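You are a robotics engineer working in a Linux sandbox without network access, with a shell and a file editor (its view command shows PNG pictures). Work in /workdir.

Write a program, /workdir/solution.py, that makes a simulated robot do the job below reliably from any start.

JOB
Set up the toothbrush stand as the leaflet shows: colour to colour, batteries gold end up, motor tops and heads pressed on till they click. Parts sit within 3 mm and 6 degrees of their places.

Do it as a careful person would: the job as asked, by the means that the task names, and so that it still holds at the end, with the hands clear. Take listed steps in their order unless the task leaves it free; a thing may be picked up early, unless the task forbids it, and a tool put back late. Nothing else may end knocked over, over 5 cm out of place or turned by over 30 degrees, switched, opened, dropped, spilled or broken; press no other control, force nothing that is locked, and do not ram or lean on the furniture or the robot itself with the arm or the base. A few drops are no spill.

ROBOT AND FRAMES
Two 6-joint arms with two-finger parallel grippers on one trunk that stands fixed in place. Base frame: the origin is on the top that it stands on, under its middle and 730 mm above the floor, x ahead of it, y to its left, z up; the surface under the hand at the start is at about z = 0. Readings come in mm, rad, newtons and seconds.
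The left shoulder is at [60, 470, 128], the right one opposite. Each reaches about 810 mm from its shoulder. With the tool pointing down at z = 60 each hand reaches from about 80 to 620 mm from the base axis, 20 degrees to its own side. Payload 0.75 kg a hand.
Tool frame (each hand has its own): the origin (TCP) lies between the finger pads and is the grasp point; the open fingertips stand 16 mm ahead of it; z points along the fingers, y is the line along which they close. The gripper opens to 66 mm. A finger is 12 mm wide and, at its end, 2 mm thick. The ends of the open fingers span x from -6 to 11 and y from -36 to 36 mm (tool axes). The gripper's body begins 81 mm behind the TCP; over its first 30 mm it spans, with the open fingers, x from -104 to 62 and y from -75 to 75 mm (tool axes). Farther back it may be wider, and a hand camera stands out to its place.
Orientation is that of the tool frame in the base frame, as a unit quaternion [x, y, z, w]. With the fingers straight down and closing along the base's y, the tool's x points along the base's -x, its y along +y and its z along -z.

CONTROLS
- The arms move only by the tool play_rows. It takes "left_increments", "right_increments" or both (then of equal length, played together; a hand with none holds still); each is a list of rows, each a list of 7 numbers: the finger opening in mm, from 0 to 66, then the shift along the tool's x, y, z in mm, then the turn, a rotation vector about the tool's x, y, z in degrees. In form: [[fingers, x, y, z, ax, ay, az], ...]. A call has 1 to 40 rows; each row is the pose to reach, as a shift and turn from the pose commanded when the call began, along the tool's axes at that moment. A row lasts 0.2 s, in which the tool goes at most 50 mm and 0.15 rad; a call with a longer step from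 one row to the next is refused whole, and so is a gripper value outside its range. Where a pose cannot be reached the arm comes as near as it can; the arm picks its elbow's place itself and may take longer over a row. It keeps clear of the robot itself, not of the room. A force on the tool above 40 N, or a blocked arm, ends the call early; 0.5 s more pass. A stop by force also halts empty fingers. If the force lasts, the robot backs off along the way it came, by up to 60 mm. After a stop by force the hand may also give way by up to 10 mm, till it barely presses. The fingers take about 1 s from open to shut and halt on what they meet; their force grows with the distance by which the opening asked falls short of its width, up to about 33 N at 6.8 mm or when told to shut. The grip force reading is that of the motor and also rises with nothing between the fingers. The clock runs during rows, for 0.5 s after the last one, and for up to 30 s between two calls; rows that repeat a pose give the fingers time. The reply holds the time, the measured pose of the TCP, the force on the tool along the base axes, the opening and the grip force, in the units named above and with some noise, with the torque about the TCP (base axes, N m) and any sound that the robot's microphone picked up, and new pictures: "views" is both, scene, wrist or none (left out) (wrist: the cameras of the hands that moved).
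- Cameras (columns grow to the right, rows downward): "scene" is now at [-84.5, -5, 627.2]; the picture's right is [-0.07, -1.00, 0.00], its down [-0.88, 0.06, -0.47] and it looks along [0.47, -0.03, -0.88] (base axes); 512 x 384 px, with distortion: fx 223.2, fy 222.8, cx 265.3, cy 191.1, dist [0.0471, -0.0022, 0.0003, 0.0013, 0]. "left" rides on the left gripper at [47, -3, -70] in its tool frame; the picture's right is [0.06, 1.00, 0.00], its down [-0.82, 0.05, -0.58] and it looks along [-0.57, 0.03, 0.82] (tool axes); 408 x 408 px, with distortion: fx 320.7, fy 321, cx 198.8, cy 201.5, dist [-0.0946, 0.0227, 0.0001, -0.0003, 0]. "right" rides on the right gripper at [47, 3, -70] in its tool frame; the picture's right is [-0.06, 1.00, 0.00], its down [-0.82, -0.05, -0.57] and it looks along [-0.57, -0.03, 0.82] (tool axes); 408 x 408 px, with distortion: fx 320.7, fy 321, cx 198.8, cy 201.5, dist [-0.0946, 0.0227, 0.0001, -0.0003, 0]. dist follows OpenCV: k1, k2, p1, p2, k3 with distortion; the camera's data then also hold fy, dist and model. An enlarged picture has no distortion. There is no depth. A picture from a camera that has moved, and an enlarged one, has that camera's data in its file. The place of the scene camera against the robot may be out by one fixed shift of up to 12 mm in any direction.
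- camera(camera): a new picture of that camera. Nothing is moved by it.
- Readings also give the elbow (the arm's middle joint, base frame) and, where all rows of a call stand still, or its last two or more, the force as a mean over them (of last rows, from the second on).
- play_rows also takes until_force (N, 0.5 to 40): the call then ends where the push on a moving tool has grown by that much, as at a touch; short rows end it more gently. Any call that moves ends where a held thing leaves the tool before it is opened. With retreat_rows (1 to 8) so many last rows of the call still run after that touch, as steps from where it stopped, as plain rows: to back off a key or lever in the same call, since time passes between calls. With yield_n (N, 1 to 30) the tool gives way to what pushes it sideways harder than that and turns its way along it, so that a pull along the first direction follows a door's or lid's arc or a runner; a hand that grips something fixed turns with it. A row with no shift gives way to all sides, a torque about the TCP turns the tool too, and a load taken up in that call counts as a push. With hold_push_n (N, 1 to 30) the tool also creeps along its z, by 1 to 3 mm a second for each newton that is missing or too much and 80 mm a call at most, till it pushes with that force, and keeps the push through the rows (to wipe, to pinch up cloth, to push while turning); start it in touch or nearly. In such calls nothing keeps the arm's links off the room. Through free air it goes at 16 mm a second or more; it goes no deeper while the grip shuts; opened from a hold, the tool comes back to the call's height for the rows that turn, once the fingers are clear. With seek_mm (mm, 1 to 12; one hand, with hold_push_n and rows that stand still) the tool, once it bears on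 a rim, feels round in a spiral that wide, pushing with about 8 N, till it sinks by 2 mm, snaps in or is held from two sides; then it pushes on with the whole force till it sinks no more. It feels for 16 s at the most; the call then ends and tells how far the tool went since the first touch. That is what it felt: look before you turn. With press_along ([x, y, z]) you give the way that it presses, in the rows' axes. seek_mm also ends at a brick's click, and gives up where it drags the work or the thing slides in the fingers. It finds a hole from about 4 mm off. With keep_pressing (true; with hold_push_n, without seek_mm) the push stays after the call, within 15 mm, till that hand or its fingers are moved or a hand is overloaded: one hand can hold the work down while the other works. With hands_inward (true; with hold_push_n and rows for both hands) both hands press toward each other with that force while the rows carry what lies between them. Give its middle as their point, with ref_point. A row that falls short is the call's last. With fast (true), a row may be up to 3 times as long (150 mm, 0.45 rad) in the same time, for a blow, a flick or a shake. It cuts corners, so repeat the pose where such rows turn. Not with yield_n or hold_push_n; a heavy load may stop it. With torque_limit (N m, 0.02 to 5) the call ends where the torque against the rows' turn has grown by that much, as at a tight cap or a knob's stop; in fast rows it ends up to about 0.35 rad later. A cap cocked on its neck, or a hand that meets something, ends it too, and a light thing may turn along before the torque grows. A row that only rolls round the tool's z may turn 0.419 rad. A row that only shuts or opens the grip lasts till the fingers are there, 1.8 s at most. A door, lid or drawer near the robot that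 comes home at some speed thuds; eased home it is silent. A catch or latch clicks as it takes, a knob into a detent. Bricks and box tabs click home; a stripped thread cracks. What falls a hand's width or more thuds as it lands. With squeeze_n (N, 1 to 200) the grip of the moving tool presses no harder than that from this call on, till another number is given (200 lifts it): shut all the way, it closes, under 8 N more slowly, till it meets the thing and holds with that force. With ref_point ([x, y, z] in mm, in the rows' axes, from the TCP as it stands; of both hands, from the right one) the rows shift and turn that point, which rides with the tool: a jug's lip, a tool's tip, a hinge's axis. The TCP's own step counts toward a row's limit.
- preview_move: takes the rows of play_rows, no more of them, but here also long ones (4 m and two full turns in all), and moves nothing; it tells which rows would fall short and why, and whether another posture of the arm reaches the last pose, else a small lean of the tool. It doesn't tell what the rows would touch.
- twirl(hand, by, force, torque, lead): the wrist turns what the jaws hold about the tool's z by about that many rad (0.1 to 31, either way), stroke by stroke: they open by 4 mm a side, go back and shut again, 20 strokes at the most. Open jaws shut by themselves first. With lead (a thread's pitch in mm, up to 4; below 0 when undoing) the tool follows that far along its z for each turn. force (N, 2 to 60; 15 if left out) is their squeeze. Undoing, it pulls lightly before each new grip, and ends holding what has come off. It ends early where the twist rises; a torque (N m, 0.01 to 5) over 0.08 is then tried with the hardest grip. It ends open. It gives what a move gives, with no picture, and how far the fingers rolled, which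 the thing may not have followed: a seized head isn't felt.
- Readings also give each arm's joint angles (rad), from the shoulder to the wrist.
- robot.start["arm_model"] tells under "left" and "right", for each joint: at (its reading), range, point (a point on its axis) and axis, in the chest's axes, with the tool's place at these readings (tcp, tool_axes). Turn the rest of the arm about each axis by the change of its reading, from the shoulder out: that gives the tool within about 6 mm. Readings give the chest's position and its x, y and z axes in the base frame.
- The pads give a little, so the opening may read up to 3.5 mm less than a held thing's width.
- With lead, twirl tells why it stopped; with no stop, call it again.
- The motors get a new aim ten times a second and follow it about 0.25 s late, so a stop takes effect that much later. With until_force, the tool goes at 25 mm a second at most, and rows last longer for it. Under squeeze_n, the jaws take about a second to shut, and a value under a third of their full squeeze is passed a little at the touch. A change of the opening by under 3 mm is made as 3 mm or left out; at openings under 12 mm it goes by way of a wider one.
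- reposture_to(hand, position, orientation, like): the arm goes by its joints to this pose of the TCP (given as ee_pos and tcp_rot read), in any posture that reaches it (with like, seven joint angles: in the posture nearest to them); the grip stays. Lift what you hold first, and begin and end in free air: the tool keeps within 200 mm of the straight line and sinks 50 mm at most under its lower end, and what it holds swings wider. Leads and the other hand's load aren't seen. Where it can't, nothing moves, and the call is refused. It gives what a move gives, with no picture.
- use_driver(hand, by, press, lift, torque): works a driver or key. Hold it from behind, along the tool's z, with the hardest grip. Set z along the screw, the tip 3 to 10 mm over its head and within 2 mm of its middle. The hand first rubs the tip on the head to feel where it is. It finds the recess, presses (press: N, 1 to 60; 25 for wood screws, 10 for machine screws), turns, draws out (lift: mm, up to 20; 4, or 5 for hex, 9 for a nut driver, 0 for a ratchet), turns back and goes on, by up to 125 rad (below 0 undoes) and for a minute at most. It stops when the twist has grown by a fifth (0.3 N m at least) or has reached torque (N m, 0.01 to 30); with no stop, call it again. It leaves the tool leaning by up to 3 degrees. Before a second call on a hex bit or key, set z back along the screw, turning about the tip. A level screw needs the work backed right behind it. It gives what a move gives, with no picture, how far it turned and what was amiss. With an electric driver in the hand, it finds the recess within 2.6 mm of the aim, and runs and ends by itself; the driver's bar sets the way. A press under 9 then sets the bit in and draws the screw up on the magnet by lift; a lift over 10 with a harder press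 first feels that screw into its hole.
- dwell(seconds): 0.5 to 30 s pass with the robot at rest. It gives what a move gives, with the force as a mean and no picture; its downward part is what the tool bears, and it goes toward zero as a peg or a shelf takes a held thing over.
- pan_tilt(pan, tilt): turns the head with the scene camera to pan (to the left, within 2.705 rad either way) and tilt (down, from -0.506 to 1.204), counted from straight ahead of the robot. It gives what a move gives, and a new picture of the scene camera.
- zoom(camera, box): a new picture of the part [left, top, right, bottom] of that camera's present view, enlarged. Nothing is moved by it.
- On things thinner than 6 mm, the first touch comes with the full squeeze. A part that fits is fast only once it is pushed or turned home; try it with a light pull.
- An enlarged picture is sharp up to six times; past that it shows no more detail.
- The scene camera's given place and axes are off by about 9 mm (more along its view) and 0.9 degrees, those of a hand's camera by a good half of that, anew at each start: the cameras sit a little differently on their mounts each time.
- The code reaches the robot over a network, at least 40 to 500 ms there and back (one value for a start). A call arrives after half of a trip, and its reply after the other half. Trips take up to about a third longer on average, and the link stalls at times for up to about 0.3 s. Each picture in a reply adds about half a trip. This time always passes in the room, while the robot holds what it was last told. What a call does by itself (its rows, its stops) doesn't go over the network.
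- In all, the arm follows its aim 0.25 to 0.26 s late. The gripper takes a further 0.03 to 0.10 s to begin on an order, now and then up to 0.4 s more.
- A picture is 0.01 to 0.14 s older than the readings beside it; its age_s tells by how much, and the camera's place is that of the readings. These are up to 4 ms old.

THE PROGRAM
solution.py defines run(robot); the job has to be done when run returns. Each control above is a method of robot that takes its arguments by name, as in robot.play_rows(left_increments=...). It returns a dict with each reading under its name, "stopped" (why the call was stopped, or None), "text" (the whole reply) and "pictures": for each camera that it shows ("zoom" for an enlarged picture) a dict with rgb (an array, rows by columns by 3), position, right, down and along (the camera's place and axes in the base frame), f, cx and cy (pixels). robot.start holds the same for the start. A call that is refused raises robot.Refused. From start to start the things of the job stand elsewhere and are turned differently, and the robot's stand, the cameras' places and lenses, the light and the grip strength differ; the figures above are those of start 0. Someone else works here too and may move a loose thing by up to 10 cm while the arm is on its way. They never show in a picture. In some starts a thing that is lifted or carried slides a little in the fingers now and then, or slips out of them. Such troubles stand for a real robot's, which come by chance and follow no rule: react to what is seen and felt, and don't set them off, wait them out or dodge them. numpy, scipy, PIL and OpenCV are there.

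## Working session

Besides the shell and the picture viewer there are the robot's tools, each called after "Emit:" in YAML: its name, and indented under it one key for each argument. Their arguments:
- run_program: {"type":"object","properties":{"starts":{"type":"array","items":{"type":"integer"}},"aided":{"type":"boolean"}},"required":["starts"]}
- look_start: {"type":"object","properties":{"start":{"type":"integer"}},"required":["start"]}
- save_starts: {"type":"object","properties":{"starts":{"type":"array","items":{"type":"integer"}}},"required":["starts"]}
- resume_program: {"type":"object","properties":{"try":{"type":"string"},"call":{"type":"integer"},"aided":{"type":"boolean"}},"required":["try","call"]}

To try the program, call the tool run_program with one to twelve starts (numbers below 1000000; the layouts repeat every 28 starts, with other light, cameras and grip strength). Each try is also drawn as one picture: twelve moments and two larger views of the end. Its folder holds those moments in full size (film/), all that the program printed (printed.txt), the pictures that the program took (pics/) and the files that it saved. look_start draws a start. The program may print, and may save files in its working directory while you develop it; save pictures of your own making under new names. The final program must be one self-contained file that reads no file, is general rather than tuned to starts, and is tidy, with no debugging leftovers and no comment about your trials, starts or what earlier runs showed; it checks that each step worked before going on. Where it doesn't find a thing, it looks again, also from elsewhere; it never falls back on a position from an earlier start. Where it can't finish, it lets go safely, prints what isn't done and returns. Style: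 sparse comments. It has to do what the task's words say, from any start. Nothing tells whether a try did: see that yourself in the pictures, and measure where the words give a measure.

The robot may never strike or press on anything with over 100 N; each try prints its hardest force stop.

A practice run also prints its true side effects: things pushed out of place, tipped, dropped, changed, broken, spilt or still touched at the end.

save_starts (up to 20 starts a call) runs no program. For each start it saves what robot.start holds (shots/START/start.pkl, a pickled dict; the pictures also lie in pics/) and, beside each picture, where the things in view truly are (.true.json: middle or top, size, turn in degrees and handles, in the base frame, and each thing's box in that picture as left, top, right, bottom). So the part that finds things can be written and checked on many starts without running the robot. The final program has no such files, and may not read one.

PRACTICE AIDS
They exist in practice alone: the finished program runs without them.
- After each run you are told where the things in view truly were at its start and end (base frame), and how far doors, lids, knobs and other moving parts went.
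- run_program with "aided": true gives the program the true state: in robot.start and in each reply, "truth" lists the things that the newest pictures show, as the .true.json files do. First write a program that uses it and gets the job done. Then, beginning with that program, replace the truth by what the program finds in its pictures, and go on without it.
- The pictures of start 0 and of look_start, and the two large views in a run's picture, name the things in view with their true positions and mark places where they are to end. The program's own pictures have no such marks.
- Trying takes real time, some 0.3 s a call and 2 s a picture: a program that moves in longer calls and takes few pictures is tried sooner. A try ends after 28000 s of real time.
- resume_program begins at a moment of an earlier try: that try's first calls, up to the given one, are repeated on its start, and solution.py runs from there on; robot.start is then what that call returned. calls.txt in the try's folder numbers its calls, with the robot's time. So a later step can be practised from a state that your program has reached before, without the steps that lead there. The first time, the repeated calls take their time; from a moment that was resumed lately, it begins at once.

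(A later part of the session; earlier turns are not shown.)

```bash
cd /workdir && sed -n 305,368p src/09_job.py
```

```text
        tools = poses @ inverse(part.local)
        opening = opening_for(part, inverse(part.local))
        costs = self.planner.tool_costs(tools, opening, [part], left, 3)[self.hands.index(hand)] + left
        costs += 0.05 * np.linalg.norm(tools[:, :3, :3] - hand.pose()[:3, :3], axis=(1, 2))
        if np.isinf(costs.min()):
            raise Trouble("nowhere to put the " + part.name)
        return costs.argmin()

    def lower(self, hand, place, entry):
        """Lowers the held part to the pose that place() gives, which it enters by `entry`."""
        part, aside = hand.held, np.zeros(3)
        within, zoom = (1.0, 1.0) if entry and part.kind == "head" else (1.8, 1.3)

        def tool(height):
            return moved(place(), aside) @ pose(p=EZ * height) @ inverse(part.local)

        def off():
            return difference(moved(place(), aside), part.pose())

        def hover():
            for _ in range(6):
                if np.hypot(*off()[:2]) > 10 or np.linalg.norm(off()[3:]) > 12 * DEG:
                    self.travel(hand, tool(entry + 25), hand.opening)
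                    self.confirm(hand, part)
                hand.drive(hand.line(tool(entry + 6)), 0.3)
                self.confirm(hand, part, zoom, np.zeros(3))
                note(' hover', off() / spread(1, 1))  #D
                miss = max(np.hypot(*off()[:2]) / within, np.linalg.norm(off()[3:]) / (1.5 * DEG))
                if miss < 1:
                    break
            if miss > 4:
                raise Trouble("the " + part.name + " cannot be lined up")

        self.travel(hand, tool(entry + 25), hand.opening)
        self.confirm(hand, part)
        for attempt in range(7):
            aside = turn(EZ * 2.4 * attempt) @ EX * (within + 0.6) * (attempt > 1)
            hover()
            hand.drive(hand.line(tool(entry - 8 if entry else -2)), 0.15, free=False)
            note(' entered', off() / spread(1, 1), hand.force)  #D
            if not entry:
                return
            if off()[2] > entry - 4 and part.kind not in SNAPPING:
                wiggle = moved(tool(entry - 7), np.vstack([CIRCLE[::30] * 4, -EZ]))
                hand.drive(hand.solve(wiggle), 0.1, free=False)
                note(' wiggled', off() / spread(1, 1), hand.force)  #D
            if off()[2] < entry - 2 and np.hypot(*off()[:2]) < 4.5:
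                if part.kind == "head":
                    self.bear_down(hand, PERCHING)
                    self.confirm(hand, part)
                else:
                    hand.drive(hand.line(tool(1 if part.kind == "battery" else -2)), 0.2, free=False)
                note(' down', off() / spread(1, 1), hand.force)  #D
                deep = entry - 3 if part.kind in SNAPPING else min(entry - 4, 5 + 2 * attempt)
                straight = np.hypot(*off()[:2]) < 7.5 and np.hypot(*off()[3:5]) < 6 * DEG
                if part.clicked or off()[2] < deep and (straight or part.kind != "head" or attempt > 2):
                    return
            hand.drive(hand.line(moved(hand.pose(), EZ * (entry + 6 - off()[2]))), 0.3)
            self.seat(part)[0].loosen(spread([0.3, 0.3, 0], [0.3, 0.3, 0.3]))
        raise Trouble("the " + part.name + " does not go in")

    def bear_down(self, hand, forces):
        """Pushes the held part straight down with one force after the other, unless it clicks."""
        start, part = hand.pose(), hand.held
```

```bash
cd /workdir && cat b.sh h.sh s.sh; ls runs | tail -12
```

```text
#!/bin/bash
# b.sh RUN start... : troubles in brief
r=$(printf %03d $1); shift
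for s in "$@"; do echo "== $s"; grep -E 'TROUB|TWISTED|LOST|ASIDE|GLANCE|STOP|SOUND heard [^s]|DESYNC|seek|searched|^[0-9]* time|missing .+[a-z]|Error' runs/${r}_start$s/dbg.txt | sed 's/  */ /g; s/TROUBLE/!/' | cut -c1-90 | awk '{k=$0; sub(/^[0-9]+ /,"",k); gsub(/[0-9.]+/,"",k); if(k==p){n++} else if(k==pp){n++} else {if(n)printf "(+%d) ",n; n=0; printf "%s | ",$0}; pp=p; p=k} END{print ""}'; done
#!/bin/bash
# h.sh RUN start...: head insertions in brief
r=$(printf %03d $1); shift
for s in "$@"; do echo "== $s"; awk '/=====/{h=($0~/head/)} h&&/ entered| down|PERCHED|TROUB| press|SET /{c=$1; sub(/^[0-9]+ +/,""); gsub(/ +/," "); gsub(/\[ /,"["); if($1=="entered"||$1=="down"||$1=="seen"){ n=split($0,a,/[][]/); split(a[2],v," "); printf "%s(%.1f,%.1f,t%.1f) ",substr($1,1,1),sqrt(v[1]^2+v[2]^2),v[3],sqrt(v[4]^2+v[5]^2)} else if($1=="press"){printf "p%s ",$2} else if($1=="SET"&&$NF=="False"){printf "S%s ",substr($0,index($0,"["),index($0,"]")-index($0,"[")+1)} else print c,substr($0,1,60)}' runs/${r}_start$s/dbg.txt | head -${N:-14}; done
#!/bin/bash
# s.sh RUN START FROM TO [width]
awk -v a=$3 -v b=$4 '$1>=a && $1<=b' runs/$(printf %03d $1)_start$2/dbg.txt | grep -v ' button ' | sed 's/  */ /g; s/\[ /[/g; s/-0\. /0 /g; s/0\. /0 /g' | cut -c1-${5:-130}
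034_start47
035_start57
036_start47
037_start57
038_start47
039_start46
040_start46
040_start47
040_start57
040_start59
040_start60
040_start61
```

```bash
cd /workdir && sed -i 's/printf %03d \$1/printf %03d $((10#$1))/' b.sh h.sh s.sh && ./b.sh 040 46 47 57 59 60 61; ./h.sh 040 46 47 57 59 60 61 | cut -c1-160; for s in 46 47 57 59 60 61; do cat runs/040_start$s/printed.txt; done
```

```text
== 46
255 searched True 79 | 438 searched seat [ 3.9 -1.4 2.7 -0.6] | 673 searched seat [ 1.1 -2.2 2. 1.1] | 712 time 1073 | 
== 47
125 searched True 38 | 502 searched seat [ 0.9 0.4 0.1 -1.5] | 672 TWISTED blue handle [3.9] [-2.] | 780 searched seat [ 0.8 -2.1 2. 2. ] | 820 TWISTED blue handle [-2.6 -7.6] [5.3 0.7] | 834 TWISTED blue handle [5.3 0.7] [ 3. -1.6] | 835 time 1208 | 
== 57
44 STOPPED stopped in row 6 (right hand): the held thing left the tool; the commanded pose | 44 ! stopped in row 6 (right hand): the held thing left the tool; the commanded pose is no | 65 ! the tube cannot be lined up | 556 searched seat [ 0.6 -1.3 0.7 0.8] | 850 searched seat [ 1.1 -2. 2.3 -0.6] | 899 TWISTED red handle [0.4 5.2] [-2.1 2.2] | 912 TWISTED yellow handle [3.7 6.2] [-2.3 0.4] | 927 TWISTED blue handle [2. 4.4] [-1.1 2. ] | 928 time 1280 | 
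== 59
58 GLANCE beaker 15 | 58 ! the beaker has been moved | 75 LOST beaker | 75 LOST red top | 150 ! the blue handle has gone | 421 GLANCE blue head 128 | 421 ! the blue head has been moved | 504 searched seat [ 0.3 -1.4 0.7 -0. ] | 756 searched seat [ 1. -1.7 0.3 0.4] | 789 time 1180 | 
== 60
284 GLANCE green top 94 | 284 ! the green top has been moved | 301 LOST green top | 501 searched seat [ 1. -1.5 0.5 -1.3] | 522 TWISTED yellow handle [-4.7] [0.2] | 644 ! the yellow head has moved | 776 searched seat [ 0.7 -0.8 0.7 -0.7] | 824 time 1174 | 
== 61
250 ! the battery has gone | 475 searched seat [ 3.6 -1.3 2.2 -0.3] | 737 searched seat [ 0.5 -2.4 1.9 0.1] | 774 time 1138 | 
== 46
e(1.6,6.7,t0.1) p3 p5 p6.5 p7.5 d(2.2,0.7,t0.4) S[0.8 -0.5 0.6 0.1] 478 PERCHED green head [2.9 0. 2.9 -0.3]
p6 p10 491 SET green head [0.1 -0.2 0.3 -0.7] True
e(4.1,12.4,t1.0) e(2.0,6.9,t0.4) p3 p5 p6.5 p7.5 d(0.9,2.5,t0.1) S[0.5 1.1 1.2 0.2] 531 PERCHED blue head [2.7 0.8 2.7 0.5]
p6 p10 p14 545 SET blue head [0. -0.1 0.1 0.2] True
e(0.5,9.3,t0.5) p3 p5 p6.5 p7.5 d(0.8,3.2,t0.3) S[0.6 3.4 0.1 -0.1] 576 PERCHED yellow head [2.6 1.7 1.9 0.2]
p6 p10 p14 590 SET yellow head [0.2 0.1 0.4 0.6] True
e(0.6,13.0,t0.2) e(1.1,9.7,t0.3) p3 p5 p6.5 p7.5 d(1.1,3.8,t0.1) S[0.9 3.5 1. -0.2] 638 PERCHED red head [1.3 3.6 2.2 -2. ]
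p6 p10 p14 655 SET red head [0.2 -0. 0.4 -0.9] True
== 47
e(1.1,7.1,t0.6) p3 p5 p6.5 p7.5 d(0.6,1.9,t0.5) S[1.2 1.3 0.5 -0.3] 542 PERCHED blue head [0.5 3.8 1.8 -0.1]
p6 p10 p14 558 SET blue head [0.1 -0. 0.2 1.2] True
e(0.9,8.4,t0.4) p3 p5 p6.5 p7.5 d(0.6,2.0,t0.3) S[0.7 1.5 0.2 0.4] 590 PERCHED green head [2.8 0.7 2.3 0.1]
p6 p10 p14 605 SET green head [0.1 0. 0.3 -0.1] True
e(1.2,4.6,t0.5) p3 p5 p6.5 p7.5 d(1.5,3.9,t1.3) S[1.6 3.5 2.4 1.1] 641 PERCHED yellow head [2.7 2.1 1.8 9.1]
S[1. -1. 1.3 4.8] 658 PERCHED yellow head [0.7 4. 0.8 0.5]
p6 p10 p14 687 SET yellow head [0.1 0. 0.3 0.5] True
e(1.0,-0.9,t0.3) e(0.6,6.8,t0.3) p3 p5 p6.5 p7.5 d(0.4,1.8,t0.6) S[0.5 2.5 0.9 0.4] 746 PERCHED red head [2.4 1.1 2. 3.1]
p6 p10 761 SET red head [0.1 -0.2 0.3 0.3] True
== 57
e(1.5,8.6,t0.6) p3 p5 p6.5 p7.5 d(1.0,3.8,t0.1) S[0.9 3.7 1.5 -0.2] 598 PERCHED blue head [0.2 4.8 1.1 -1.8]
p6 p10 p14 615 SET blue head [0.1 0.1 0.4 -3.3] True
e(2.0,10.1,t0.6) p3 p5 p6.5 p7.5 d(2.2,5.7,t0.2) S[0.7 4.9 1. -0.2] 654 PERCHED green head [0.1 5.5 0.8 -1.2]
p6 p10 p14 671 SET green head [0.1 -0.1 0.2 -0.5] True
e(4.8,15.7,t1.3) e(4.6,15.7,t1.5) e(4.7,15.9,t1.6) e(6.4,15.8,t2.2) e(6.0,15.8,t1.5) e(6.8,16.1,t1.4) e(2.5,9.7,t0.6) p3 p5 p6.5 p7.5 d(1.5,5.9,t0.8) S[6. 9.5 1
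749 PERCHED yellow head [1.9 3. 1.4 -2.9]
p6 p10 p14 765 SET yellow head [0.2 0.1 0.4 2. ] True
e(1.1,-0.5,t0.1) e(1.2,7.2,t0.1) p3 p5 p6.5 p7.5 d(0.6,2.2,t0.6) S[0.9 4.7 1.1 0.7] 818 PERCHED red head [0.6 4.7 1.3 0.6]
p6 p10 p14 832 SET red head [0.2 0.1 0.5 0.9] True
== 59
e(0.6,8.2,t0.4) p3 p5 p6.5 p7.5 d(0.3,2.5,t0.4) S[1.3 0.9 1.1 -0.3] 540 PERCHED green head [2.8 1.3 2.5 -1.9]
p6 p10 555 SET green head [0.1 -0.2 0.4 -0.9] True
e(1.1,4.7,t0.2) p3 p5 p6.5 p7.5 d(0.1,3.2,t0.3) S[0.8 1. 1.2 0.3] 586 PERCHED blue head [2.9 1.4 3.2 0.2]
p6 p10 p14 604 SET blue head [0.1 -0. 0.2 -0.8] True
e(1.6,7.0,t0.6) p3 p5 p6.5 p7.5 d(1.1,6.1,t0.6) S[1.2 3.7 2.1 -0.2] 650 PERCHED yellow head [2.6 2.1 2.2 -2.1]
p6 p10 p14 670 SET yellow head [0.2 0.2 0.3 -0.5] True
e(0.5,-2.3,t0.2) e(0.9,9.2,t0.4) p3 p5 p6.5 p7.5 d(0.7,2.8,t0.3) S[0.7 2.6 0.4 0.6] 722 PERCHED red head [2.4 1.4 2.2 1.7]
p6 p10 p14 738 SET red head [0.1 -0.1 0.2 -0.3] True
== 60
e(0.4,8.0,t0.7) p3 p5 p6.5 p7.5 d(0.5,2.4,t0.6) S[0.8 1.6 1.2 -0.2] 548 PERCHED blue head [2.4 1.5 2.2 0.2]
p6 p10 p14 562 SET blue head [0.2 0. 0.4 -0.1] True
e(2.4,9.7,t0.7) p3 p5 p6.5 p7.5 d(1.3,4.9,t0.8) S[0.5 3.6 1.5 1. ] 590 PERCHED green head [2.3 1.9 2.5 2. ]
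p6 p10 p14 606 SET green head [0.1 -0.2 0.1 1.5] True
e(3.0,10.3,t0.5) p3 p5 p6.5 p7.5 d(3.4,5.3,t0.6) S[1.6 4.2 1.1 1.4] 637 PERCHED yellow head [0.6 6.1 1.5 1.9]
644 TROUBLE the yellow head has moved
e(0.3,6.9,t0.2) p3 p5 p6.5 p7.5 d(0.1,3.4,t0.3) S[0.7 3.7 0.2 0.1] 687 SET again yellow head [0.8 4.4 2.4 2.4]
690 PERCHED yellow head [2. 2.5 2.6 2.5]
p6 p10 p14 707 SET yellow head [0. -0.1 0. -0.8] True
e(1.7,10.2,t0.8) p3 p5 p6.5 p7.5 d(0.1,5.8,t0.8) S[0.5 5.5 1.4 1.2] 743 PERCHED red head [2.9 1.8 2.4 -0.7]
p6 p10 p14 758 SET red head [0.2 -0.1 0.4 -0.1] True
== 61
e(0.3,7.9,t0.3) p3 p5 p6.5 p7.5 d(0.1,1.7,t0.4) S[1.4 0.9 1. -0.6] 511 PERCHED green head [3.1 0.5 2.6 -0.4]
p6 p10 p14 525 SET green head [0.1 -0.1 0.2 -0.5] True
e(1.4,12.8,t0.9) e(2.0,12.8,t0.8) e(2.8,13.1,t1.5) e(0.6,7.4,t0.4) p3 p5 p6.5 p7.5 d(1.7,2.1,t0.3) S[1.6 0.7 1.6 -0.1] 587 PERCHED blue head [2.6 1.6 2.8 0.9]
p6 p10 p14 604 SET blue head [0.2 0.1 0.4 0.3] True
e(0.6,9.1,t0.1) p3 p5 p6.5 p7.5 d(0.3,3.1,t0.1) S[1.1 2.8 0.5 -0.7] 635 PERCHED yellow head [2.5 2.1 2.3 -0.1]
p6 p10 p14 649 SET yellow head [0.2 -0. 0.5 1.8] True
e(0.4,-2.1,t0.2) e(1.0,8.8,t0.3) p3 p5 p6.5 p7.5 d(1.2,1.3,t0.0) S[0.9 0.2 0.9 -0.6] 701 PERCHED red head [2.6 1.5 3.1 -2.9]
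p6 p10 p14 719 SET red head [0.2 -0.1 0.5 2. ] True
```

```bash
cd /workdir && ./s.sh 40 57 672 750 150
```

```text
675 v220 True d [-1.1 1.4 0.9 0.2 0 -0.3] cam 2.0 n2 
675 plan yellow head cost 7.0 left tilt -40 at 13 room 7.9
675 hover at 45
677 v221 True d [0.1 0.2 -0.2 0 0.2 0.3] cam 0.1 n1 
679 v222 True d [-0.5 0.9 0.2 0.3 0.3 0.4] cam 1.2 n1 
680 at grasp [-0.6 1.2 -0.1 0.2 -0.2 0 ]
681 closed 11.6 want 11.6 32.8
683 v223 True d [-0.5 0.9 0.2 1.4 0.8 0.7] cam 1.1 n2 
683 goes to 0 [292.4 108.3 138.3] left 2.9
685 v224 True d [-0.1 0.1 -0.2 0.2 0 1.6] cam 3.2 n7 
687 v225 True d [-0.1 0 0 -0.1 0 0.9] cam 0.2 n7 
687 hover [-0.7 -1.7 18.8 0.2 0.2 0.9]
689 v226 True d [0 0 0 0 0 0.6] cam 0.2 n7 
689 hover [-2.6 -0.2 20.9 0.4 0.1 0.7]
691 v227 True d [0 0 0.1 0.2 0.1 0.4] cam 0.1 n7 
691 hover [0.2 -1.2 19.1 0.2 0.2 0.6]
693 v228 True d [0 0 0 0 0 0.3] cam 0.3 n7 
693 hover [1.1 -0.1 20.7 0 0.1 0.3]
695 v229 True d [0 0 0 0 0 0.1] cam 0.4 n7 
695 hover [-1.9 -2. 21.9 -0.2 0 -0.4]
697 v230 True d [0 0 0 0 0.1 0.3] cam 0.3 n7 
697 hover [1.1 -0.5 20.3 -0.1 0.1 0.2]
698 entered [2.6 -4. 15.7 -1.2 -0.6 0.1] [1. -0.3 10 ]
701 v231 True d [0 0 0 0 0 0.1] cam 0.0 n7 
701 hover [0.8 0.2 20.3 0.1 0 0.3]
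702 entered [3.1 -3.4 15.7 -1.4 -0.6 0.4] [-0.6 -1.5 11.1]
705 v232 True d [0 0 0 0.1 0 0.1] cam 0.2 n7 
705 hover [0.7 -0.6 21.8 0 -0.1 0 ]
706 entered [2.9 -3.7 15.9 -1.4 -0.7 0.2] [-0.2 -2. 11.3]
709 v233 True d [0 0 0 0 0 0.1] cam 0.1 n7 
709 hover [0.8 0.3 20.5 -0.1 -0.1 0.4]
710 entered [3.8 -5.1 15.8 -2. -0.9 0.3] [-0.3 -1.3 13.4]
713 v234 True d [0 0 0.1 0.2 0.1 0 ] cam 0.2 n7 
713 hover [2.2 -0.6 19.8 -0.2 -0.3 0 ]
715 v235 True d [0 0 0 0 0 0.] cam 0.2 n7 
715 hover [0.3 -0.2 18.9 0.5 -0.1 0.1]
716 entered [3.9 -4.6 15.8 -1.2 -0.9 0.3] [-0.7 -1. 9.5]
719 v236 True d [0 0 0 0 0 0.1] cam 0.1 n7 
719 hover [-0.7 -2. 17.7 0.1 0.3 -0.3]
721 v237 True d [0 0 0 -0.1 0 0.1] cam 0.2 n7 
721 hover [0 -0.3 19.8 0.1 0.1 0.2]
722 entered [4.7 -4.9 16.1 -1.1 -0.8 0.2] [-0.7 -1.3 9.1]
725 v238 True d [0 0 0 0.1 0.1 0 ] cam 0.4 n7 
727 v239 True d [0 0 0 0.2 0 0 ] cam 0.5 n7 
727 hover [0.2 -1.7 18.5 0.3 0.5 -0.4]
729 v240 True d [0 0 0 -0.2 -0.1 0.1] cam 0.2 n7 
729 hover [1. -0.8 21.8 -0.3 -0.1 0.1]
731 v241 True d [0 0 0 0 0 0.] cam 0.2 n7 
731 hover [1.3 -0.7 21. -0.4 -0.2 0.2]
733 v242 True d [0 0 0 0 0 0.] cam 0.2 n7 
733 hover [1. -0.1 20.2 -0.1 0 0.2]
734 entered [1.4 -2.1 9.7 -0.5 -0.4 0.1] [-2. 0.1 7. ]
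735 press 3 [1.6 -0.1 7.1 -0.1 -0.4 0.1] [1.3 0.8 5.8]
736 press 5 [0.9 -0.9 6.7 -0.4 -0.6 -0.4] [0.7 0.9 8.4]
737 press 6.5 [0.8 -1.2 6.6 -0.6 -0.4 -0.1] [0.5 -2.8 12.2]
738 press 7.5 [0.6 -0.5 5.9 -0.4 -0.4 -0.1] [-0.7 0.8 11.3]
739 v243 True d [0 0.1 0 -0.2 0 0.1] cam 1.5 n7 
739 down [0.5 -1.4 5.9 -0.7 -0.3 0 ] [-0.7 0.8 11.3]
742 v244 True d [-2.6 5.5 5.4 -1.1 -1. 0.6] cam 0.9 n8 
742 SET yellow head [6. 9.5 1.7 0.4] False
745 v245 True d [0.5 -4.7 -3.1 1.9 1.1 -3.5] cam 1.7 n12 
746 v246 True d [2.8 0.1 -3. 0 1.2 0.1] cam 0.1 n3 
746 SET again yellow head [1.4 3.4 1.4 -3. ]
748 v247 True d [-0.3 -0.1 0.1 0 -0.3 0.5] cam 0.4 n12 
749 v248 True d [0.6 0.1 -0.5 0 0.2 -0.4] cam 0.1 n3 
749 PERCHED yellow head [1.9 3. 1.4 -2.9]
749 ===== yellow head 1082s
749 plan yellow head cost 0.4 left tilt 0 at 10 room 11.8
749 hover at 75
```

View /workdir/runs/040_start57/film.png

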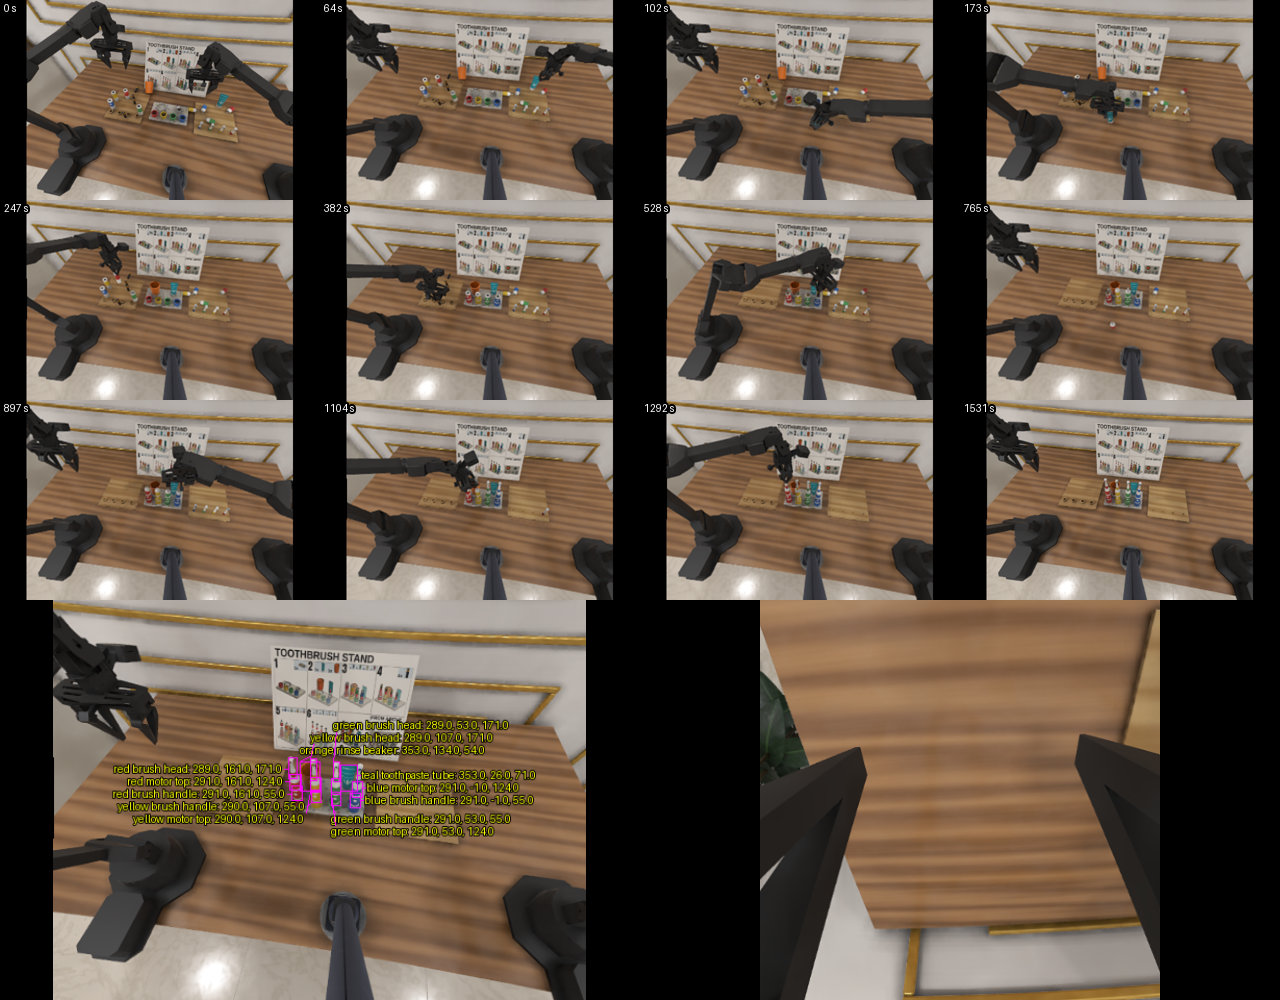

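```bash
cd /workdir; ./s.sh 32 45 440 470 150 | head -50
```

```text
440 press 10 [0.7 0.4 0 0.2 0.1 149.6] [-1. -1.5 12.6]
441 SOUND heard snap
441 press 14 [-0.4 0.4 -0.9 0.2 0.5 149.9] [-3.3 -3. 13.7]
444 v131 True d [-0.5 0.5 -0.1 -0.8 -0.3 0 ] cam 0.4 n5 
444 SET blue top [0.1 -0.3 0.2 0 ] True
444 ===== green top 720s
446 v132 True d [-0.7 2.5 2.2 0 0.2 0 ] cam 2.6 n5 
446 plan green top cost 15.0 right tilt -75 at 53 room 3.5
446 hover at 45
450 v133 True d [1.7 0.7 -1. 0.3 -0.3 -0.2] cam 2.4 n4 
450 plan green top cost 15.2 right tilt -75 at 53 room 3.2
450 hover at 45
452 v134 True d [-0.2 -0.4 0 0.1 0 0 ] cam 0.3 n1 
459 v135 True d [0.1 0.3 0.1 0.1 -0.1 0 ] cam 0.2 n1 
460 STOPPED stopped in row 2 (right hand): the force on the tool passed its limit at 40 N (the readings are from after the stop); the commanded pose i
460 TROUBLE stopped in row 2 (right hand): the force on the tool passed its limit at 40 N (the readings are from after the stop); the commanded pose i
```

Emit:
run_program:
  starts: [62,63,64,65,66,67]

```text
start 62: the program ran to its end; ended at 1288 s after 744 calls; force stops 0; side effects: none; picture: runs/041_start62/film.png
truly, at the start (base frame, mm): red brush handle middle [280.0, 313.0, 47.0], turned -90.0 degrees; black brush battery middle [232.0, 430.0, 33.0], turned -63.0 degrees; yellow brush handle middle [326.0, 498.0, 13.0], turned 173.0 degrees; black brush battery middle [351.0, 397.0, 33.0], turned -102.0 degrees; green brush handle middle [260.0, 235.0, 47.0], turned 28.0 degrees; black brush battery middle [283.0, 404.0, 33.0], turned -12.0 degrees; blue brush handle middle [280.0, 367.0, 47.0], turned -90.0 degrees; black brush battery middle [381.0, 253.0, 33.0], turned -174.0 degrees; orange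 rinse beaker middle [372.0, 329.0, 46.0], turned -99.0 degrees; teal toothpaste tube middle [162.0, -63.0, 55.0], turned -121.0 degrees; red motor top middle [391.0, -23.0, 13.0], turned -153.0 degrees; red brush head middle [222.0, -252.0, 41.0], turned -95.0 degrees; yellow motor top middle [455.0, -254.0, 13.0], turned 130.0 degrees; yellow brush head middle [227.0, -198.0, 41.0], turned -95.0 degrees; green motor top middle [309.0, -138.0, 21.0], turned -175.0 degrees; green brush head middle [232.0, -144.0, 41.0], turned -95.0 degrees
truly, at the end (base frame, mm): red brush handle middle [241.0, 161.0, 55.0], turned -90.0 degrees; yellow brush handle middle [241.0, 107.0, 55.0], turned -89.0 degrees; black brush battery middle [241.0, 161.0, 83.0], turned -115.0 degrees; green brush handle middle [241.0, 53.0, 55.0], turned -90.0 degrees; black brush battery middle [240.0, 53.0, 83.0], turned -21.0 degrees; blue brush handle middle [241.0, -1.0, 55.0], turned -88.0 degrees; black brush battery middle [242.0, 107.0, 83.0], turned -174.0 degrees; orange rinse beaker middle [302.0, 135.0, 54.0], turned -101.0 degrees; teal toothpaste tube middle [304.0, 26.0, 71.0], turned -89.0 degrees; red motor top middle [241.0, 161.0, 124.0], turned 141.0 degrees; red brush head middle [239.0, 161.0, 171.0], turned -89.0 degrees; yellow motor top middle [241.0, 107.0, 124.0], turned 174.0 degrees; yellow brush head middle [240.0, 107.0, 171.0], turned -88.0 degrees; green motor top middle [241.0, 53.0, 124.0], turned -156.0 degrees; green brush head middle [239.0, 53.0, 171.0], turned -90.0 degrees; blue motor top middle [241.0, -1.0, 124.0], turned -137.0 degrees

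start 63: the program ran to its end; ended at 1158 s after 774 calls; force stops 0; side effects: none; picture: runs/041_start63/film.png
truly, at the start (base frame, mm): red brush handle middle [280.0, 213.0, 47.0], turned -90.0 degrees; black brush battery middle [243.0, 210.0, 33.0], turned 62.0 degrees; yellow brush handle middle [341.0, 328.0, 47.0], turned -30.0 degrees; black brush battery middle [263.0, 248.0, 33.0], turned 109.0 degrees; green brush handle middle [444.0, 314.0, 13.0], turned 87.0 degrees; black brush battery middle [227.0, 348.0, 33.0], turned 176.0 degrees; blue brush handle middle [284.0, 336.0, 47.0], turned -70.0 degrees; black brush battery middle [269.0, 120.0, 25.0], turned 82.0 degrees; orange rinse beaker middle [385.0, 180.0, 46.0], turned 137.0 degrees; teal toothpaste tube middle [285.0, -355.0, 63.0], turned -166.0 degrees; red motor top middle [342.0, -142.0, 13.0], turned 97.0 degrees; red brush head middle [213.0, -361.0, 41.0], turned -90.0 degrees; yellow motor top middle [359.0, -380.0, 21.0], turned -123.0 degrees; yellow brush head middle [213.0, -307.0, 41.0], turned -90.0 degrees; green motor top middle [381.0, -44.0, 13.0], turned 96.0 degrees; green brush head middle [213.0, -253.0, 41.0], turned -90.0 degrees
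truly, at the end (base frame, mm): red brush handle middle [241.0, 61.0, 55.0], turned -90.0 degrees; yellow brush handle middle [241.0, 7.0, 55.0], turned -91.0 degrees; black brush battery middle [241.0, 8.0, 83.0], turned 111.0 degrees; green brush handle middle [241.0, -47.0, 55.0], turned -91.0 degrees; blue brush handle middle [241.0, -101.0, 55.0], turned -91.0 degrees; black brush battery middle [241.0, -100.0, 83.0], turned 136.0 degrees; orange rinse beaker middle [303.0, 34.0, 54.0], turned 127.0 degrees; teal toothpaste tube middle [304.0, -74.0, 71.0], turned 90.0 degrees; red motor top middle [241.0, 61.0, 124.0], turned -89.0 degrees; red brush head middle [239.0, 61.0, 171.0], turned -90.0 degrees; yellow motor top middle [241.0, 7.0, 124.0], turned -83.0 degrees; yellow brush head middle [239.0, 7.0, 171.0], turned -92.0 degrees; green motor top middle [241.0, -47.0, 124.0], turned 138.0 degrees; green brush head middle [240.0, -47.0, 171.0], turned -94.0 degrees; blue motor top middle [241.0, -101.0, 124.0], turned 148.0 degrees; blue brush head middle [239.0, -101.0, 171.0], turned -91.0 degrees

start 64: the program ran to its end; ended at 1216 s after 789 calls; force stops 0; side effects: none; picture: runs/041_start64/film.png
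truly, at the start (base frame, mm): red brush handle middle [274.0, 330.0, 47.0], turned -91.0 degrees; black brush battery middle [238.0, 362.0, 33.0], turned 37.0 degrees; yellow brush handle middle [277.0, 454.0, 47.0], turned 21.0 degrees; black brush battery middle [225.0, 426.0, 33.0], turned -118.0 degrees; green brush handle middle [378.0, 430.0, 47.0], turned 138.0 degrees; black brush battery middle [265.0, 392.0, 33.0], turned -111.0 degrees; blue brush handle middle [306.0, 384.0, 47.0], turned -174.0 degrees; black brush battery middle [291.0, 217.0, 25.0], turned -176.0 degrees; orange rinse beaker middle [439.0, 308.0, 26.0], turned -101.0 degrees; teal toothpaste tube middle [294.0, -237.0, 63.0], turned 174.0 degrees; red motor top middle [294.0, -193.0, 21.0], turned -65.0 degrees; red brush head middle [213.0, -261.0, 41.0], turned -90.0 degrees; yellow motor top middle [320.0, -44.0, 13.0], turned 92.0 degrees; yellow brush head middle [213.0, -207.0, 41.0], turned -90.0 degrees; green motor top middle [428.0, -165.0, 13.0], turned -117.0 degrees; green brush head middle [213.0, -153.0, 41.0], turned -90.0 degrees
truly, at the end (base frame, mm): red brush handle middle [241.0, 161.0, 55.0], turned -89.0 degrees; yellow brush handle middle [241.0, 107.0, 55.0], turned -89.0 degrees; green brush handle middle [241.0, 53.0, 55.0], turned -90.0 degrees; blue brush handle middle [241.0, -1.0, 55.0], turned -91.0 degrees; orange rinse beaker middle [303.0, 135.0, 54.0], turned -164.0 degrees; teal toothpaste tube middle [303.0, 25.0, 71.0], turned -90.0 degrees; red motor top middle [241.0, 161.0, 124.0], turned -126.0 degrees; red brush head middle [240.0, 161.0, 171.0], turned -89.0 degrees; yellow motor top middle [241.0, 107.0, 124.0], turned -6.0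 degrees; yellow brush head middle [239.0, 107.0, 171.0], turned -86.0 degrees; green motor top middle [241.0, 53.0, 124.0], turned -126.0 degrees; green brush head middle [239.0, 53.0, 171.0], turned -90.0 degrees; blue motor top middle [241.0, -1.0, 124.0], turned -67.0 degrees; blue brush head middle [239.0, -1.0, 171.0], turned -92.0 degrees; brush handle board middle [279.0, 357.0, 10.0], turned -91.0 degrees; brush head board middle [285.0, -178.0, 11.0], turned -90.0 degrees

start 65: the program ran to its end; ended at 1301 s after 861 calls; force stops 0; side effects: none; picture: runs/041_start65/film.png
truly, at the start (base frame, mm): red brush handle middle [345.0, 503.0, 47.0], turned -178.0 degrees; black brush battery middle [292.0, 586.0, 7.0], turned 180.0 degrees; yellow brush handle middle [291.0, 511.0, 47.0], turned -149.0 degrees; black brush battery middle [389.0, 478.0, 33.0], turned -115.0 degrees; green brush handle middle [504.0, 493.0, 13.0], turned 95.0 degrees; black brush battery middle [265.0, 467.0, 33.0], turned -69.0 degrees; blue brush handle middle [377.0, 548.0, 47.0], turned 151.0 degrees; black brush battery middle [440.0, 360.0, 33.0], turned 85.0 degrees; orange rinse beaker middle [405.0, 410.0, 46.0], turned -90.0 degrees; teal toothpaste tube middle [455.0, -71.0, 55.0], turned -40.0 degrees; red motor top middle [216.0, -57.0, 21.0], turned -91.0 degrees; red brush head middle [255.0, -157.0, 41.0], turned -89.0 degrees; yellow motor top middle [342.0, -131.0, 21.0], turned 108.0 degrees; yellow brush head middle [254.0, -103.0, 41.0], turned -89.0 degrees; green motor top middle [386.0, -44.0, 21.0], turned 25.0 degrees; green brush head middle [253.0, -49.0, 41.0], turned -89.0 degrees
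truly, at the end (base frame, mm): red brush handle middle [291.0, 261.0, 55.0], turned -89.0 degrees; black brush battery middle [291.0, 99.0, 83.0], turned -135.0 degrees; yellow brush handle middle [291.0, 207.0, 55.0], turned -90.0 degrees; black brush battery middle [291.0, 153.0, 83.0], turned -121.0 degrees; green brush handle middle [291.0, 153.0, 55.0], turned -91.0 degrees; black brush battery middle [291.0, 206.0, 83.0], turned -71.0 degrees; blue brush handle middle [291.0, 99.0, 55.0], turned -88.0 degrees; black brush battery middle [291.0, 260.0, 83.0], turned 80.0 degrees; orange rinse beaker middle [353.0, 235.0, 54.0], turned -91.0 degrees; teal toothpaste tube middle [353.0, 127.0, 71.0], turned -90.0 degrees; red motor top middle [291.0, 261.0, 124.0], turned -30.0 degrees; red brush head middle [290.0, 260.0, 172.0], turned -89.0 degrees; yellow motor top middle [291.0, 207.0, 124.0], turned -93.0 degrees; yellow brush head middle [290.0, 206.0, 171.0], turned -87.0 degrees; green motor top middle [291.0, 153.0, 124.0], turned -113.0 degrees; green brush head middle [289.0, 153.0, 171.0], turned -90.0 degrees

start 66: the program ran to its end; ended at 1308 s after 809 calls; force stops 0; side effects: none; picture: runs/041_start66/film.png
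truly, at the start (base frame, mm): red brush handle middle [234.0, 405.0, 13.0], turned 178.0 degrees; black brush battery middle [267.0, 215.0, 33.0], turned 151.0 degrees; yellow brush handle middle [353.0, 265.0, 47.0], turned 1.0 degrees; black brush battery middle [310.0, 307.0, 33.0], turned 3.0 degrees; green brush handle middle [316.0, 96.0, 27.0], turned -6.0 degrees; black brush battery middle [254.0, 317.0, 33.0], turned -76.0 degrees; blue brush handle middle [280.0, 267.0, 47.0], turned -90.0 degrees; black brush battery middle [357.0, 362.0, 25.0], turned -69.0 degrees; orange rinse beaker middle [369.0, 196.0, 46.0], turned 89.0 degrees; teal toothpaste tube middle [329.0, -279.0, 63.0], turned 162.0 degrees; red motor top middle [343.0, -212.0, 21.0], turned 58.0 degrees; red brush head middle [194.0, -365.0, 41.0], turned -95.0 degrees; yellow motor top middle [347.0, -350.0, 21.0], turned -164.0 degrees; yellow brush head middle [199.0, -311.0, 41.0], turned -95.0 degrees; green motor top middle [251.0, -198.0, 21.0], turned 176.0 degrees; green brush head middle [204.0, -257.0, 41.0], turned -95.0 degrees
truly, at the end (base frame, mm): red brush handle middle [241.0, 61.0, 55.0], turned -90.0 degrees; yellow brush handle middle [241.0, 7.0, 55.0], turned -90.0 degrees; black brush battery middle [242.0, 7.0, 83.0], turned -10.0 degrees; green brush handle middle [241.0, -47.0, 55.0], turned -89.0 degrees; blue brush handle middle [241.0, -101.0, 55.0], turned -92.0 degrees; black brush battery middle [241.0, 60.0, 83.0], turned -73.0 degrees; orange rinse beaker middle [303.0, 35.0, 54.0], turned 97.0 degrees; teal toothpaste tube middle [304.0, -74.0, 71.0], turned 90.0 degrees; red motor top middle [241.0, 61.0, 124.0], turned -28.0 degrees;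 red brush head middle [240.0, 61.0, 171.0], turned -91.0 degrees; yellow motor top middle [241.0, 7.0, 124.0], turned -56.0 degrees; yellow brush head middle [240.0, 7.0, 171.0], turned -90.0 degrees; green motor top middle [241.0, -47.0, 124.0], turned -30.0 degrees; green brush head middle [239.0, -47.0, 171.0], turned -90.0 degrees; blue motor top middle [241.0, -101.0, 124.0], turned -102.0 degrees; blue brush head middle [239.0, -101.0, 171.0], turned -92.0 degrees

start 67: the program ran to its end; ended at 1318 s after 796 calls; force stops 0; side effects: none; picture: runs/041_start67/film.png
truly, at the start (base frame, mm): red brush handle middle [364.0, 350.0, 47.0], turned 34.0 degrees; black brush battery middle [316.0, 371.0, 33.0], turned -23.0 degrees; yellow brush handle middle [302.0, 414.0, 47.0], turned 123.0 degrees; black brush battery middle [248.0, 335.0, 33.0], turned -80.0 degrees; green brush handle middle [344.0, 235.0, 47.0], turned -60.0 degrees; black brush battery middle [291.0, 308.0, 33.0], turned -46.0 degrees; blue brush handle middle [394.0, 412.0, 47.0], turned 88.0 degrees; black brush battery middle [252.0, 195.0, 7.0], turned 1.0 degrees; orange rinse beaker middle [440.0, 323.0, 46.0], turned 176.0 degrees; teal toothpaste tube middle [437.0, -167.0, 63.0], turned -49.0 degrees; red motor top middle [350.0, -194.0, 21.0], turned -126.0 degrees; red brush head middle [263.0, -261.0, 41.0], turned -90.0 degrees; yellow motor top middle [378.0, -143.0, 21.0], turned -141.0 degrees; yellow brush head middle [263.0, -207.0, 41.0], turned -90.0 degrees; green motor top middle [366.0, -87.0, 21.0], turned -26.0 degrees; green brush head middle [263.0, -153.0, 41.0], turned -90.0 degrees
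truly, at the end (base frame, mm): red brush handle middle [291.0, 161.0, 55.0], turned -91.0 degrees; yellow brush handle middle [291.0, 107.0, 55.0], turned -89.0 degrees; green brush handle middle [291.0, 53.0, 55.0], turned -91.0 degrees; blue brush handle middle [291.0, -1.0, 55.0], turned -92.0 degrees; orange rinse beaker middle [352.0, 133.0, 54.0], turned 166.0 degrees; teal toothpaste tube middle [353.0, 27.0, 71.0], turned -90.0 degrees; red motor top middle [291.0, 161.0, 124.0], turned -61.0 degrees; red brush head middle [290.0, 161.0, 171.0], turned -92.0 degrees; yellow motor top middle [291.0, 107.0, 124.0], turned -113.0 degrees; yellow brush head middle [290.0, 107.0, 171.0], turned -86.0 degrees; green motor top middle [291.0, 53.0, 124.0], turned -66.0 degrees; green brush head middle [289.0, 53.0, 171.0], turned -89.0 degrees; blue motor top middle [291.0, -1.0, 124.0], turned 157.0 degrees; blue brush head middle [290.0, -1.0, 171.0], turned -88.0 degrees; brush handle board middle [335.0, 340.0, 10.0], turned -90.0 degrees; brush head board middle [336.0, -180.0, 11.0], turned -90.0 degrees
```

```bash
cd /workdir; ./b.sh 41 62 63 64 65 66 67; for s in 62 63 64 65 66 67; do cat runs/041_start$s/printed.txt; grep REVIEW runs/041_start$s/dbg.txt | tail -1 | tr -d "'(),"; done; ./s.sh 32 45 452 470 220 | head -20
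```

```text
== 62
287 ! the red top has moved | 470 searched seat [ 0.4 -0.6 0.9 1.2] | (+1) 744 time 974 | 
== 63
512 searched seat [ 0.8 -0.2 0.3 0.2] | (+1) 774 time 957 | 
== 64
512 searched seat [ 0.9 -0.8 0.9 -4.5] | (+1) 539 TWISTED tube [-4.4] [-1.] | 759 searched seat [ 1.7 -2.5 2.1 1.6] | 789 time 994 | 
== 65
311 ! the battery has gone | 328 survey 102 missing ['battery'] | 330 seek battery True 103 | 398 GLANCE red top 128 | 398 ! the red top has been moved | 415 LOST red top | 613 searched seat [ 1.1 -1.5 0.4 -0. ] | 825 searched seat [ 1.3 0.7 1. -0.3] | 861 time 1053 | 
== 66
55 ASIDE green handle | 284 ! the battery cannot be lined up | 532 searched seat [ 0.6 -1.9 0.9 0.5] | 555 TWISTED blue handle [4.] [-1.4] | (+1) 809 time 1025 | 
== 67
20 survey 1 missing ['board'] | 100 GLANCE blue handle 24 | 100 ! the blue handle has been moved | 117 LOST blue handle | 475 searched seat [1.3 1.1 1.1 8.9] | 496 searched seat [ 1. -0. 0.5 0.1] | 498 TWISTED tube [8.7] [0.2] | (+1) 795 TWISTED green handle [1.7 3.9] [-1.8 0.5] | 796 time 1021 | 
743 REVIEW [tube 1.7 0.6 red handle 0.9 0.6 yellow handle -0.0 0.8 green handle -0.6 0.7 blue handle 1.9 1.0 red head 1.3 0.4 yellow head 0.4 0.6 green head -0.7 0.8 blue head -0.5 0.7]
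773 REVIEW [tube 0.2 0.5 red handle -1.0 0.6 yellow handle -1.0 0.6 green handle -1.6 0.6 blue handle -1.4 0.6 red head 1.4 0.4 yellow head -1.3 0.6 green head -2.9 0.6 blue head -2.2 0.6]
788 REVIEW [tube 0.9 0.6 red handle 1.4 0.6 yellow handle 0.3 0.7 green handle -1.1 0.6 blue handle -0.1 0.8 red head 1.6 0.5 yellow head 3.4 0.7 green head 0.0 0.5 blue head -2.5 0.7]
860 REVIEW [tube 0.2 0.6 red handle 1.3 0.6 yellow handle -0.5 0.7 green handle -1.0 0.6 blue handle 1.9 0.6 red head 1.9 0.7 yellow head 2.9 0.7 green head 0.1 0.5 blue head 3.7 0.6]
808 REVIEW [tube 0.4 0.6 red handle 0.6 0.7 yellow handle -0.6 0.8 green handle 1.8 0.6 blue handle -1.7 0.7 red head -0.2 0.6 yellow head 0.5 0.6 green head -0.4 0.5 blue head -2.9 0.7]
779 REVIEW [tube 0.9 0.5 red handle -1.5 0.7 yellow handle 0.5 0.8 green handle 1.7 0.6 blue handle -0.8 0.9 red head -0.7 0.6 yellow head 3.6 0.7 green head 3.9 0.7 blue head 1.4 0.7]
452 v134 True d [-0.2 -0.4 0 0.1 0 0 ] cam 0.3 n1 
459 v135 True d [0.1 0.3 0.1 0.1 -0.1 0 ] cam 0.2 n1 
460 STOPPED stopped in row 2 (right hand): the force on the tool passed its limit at 40 N (the readings are from after the stop); the commanded pose is now the measured one
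460 TROUBLE stopped in row 2 (right hand): the force on the tool passed its limit at 40 N (the readings are from after the stop); the commanded pose is now the measured one
```

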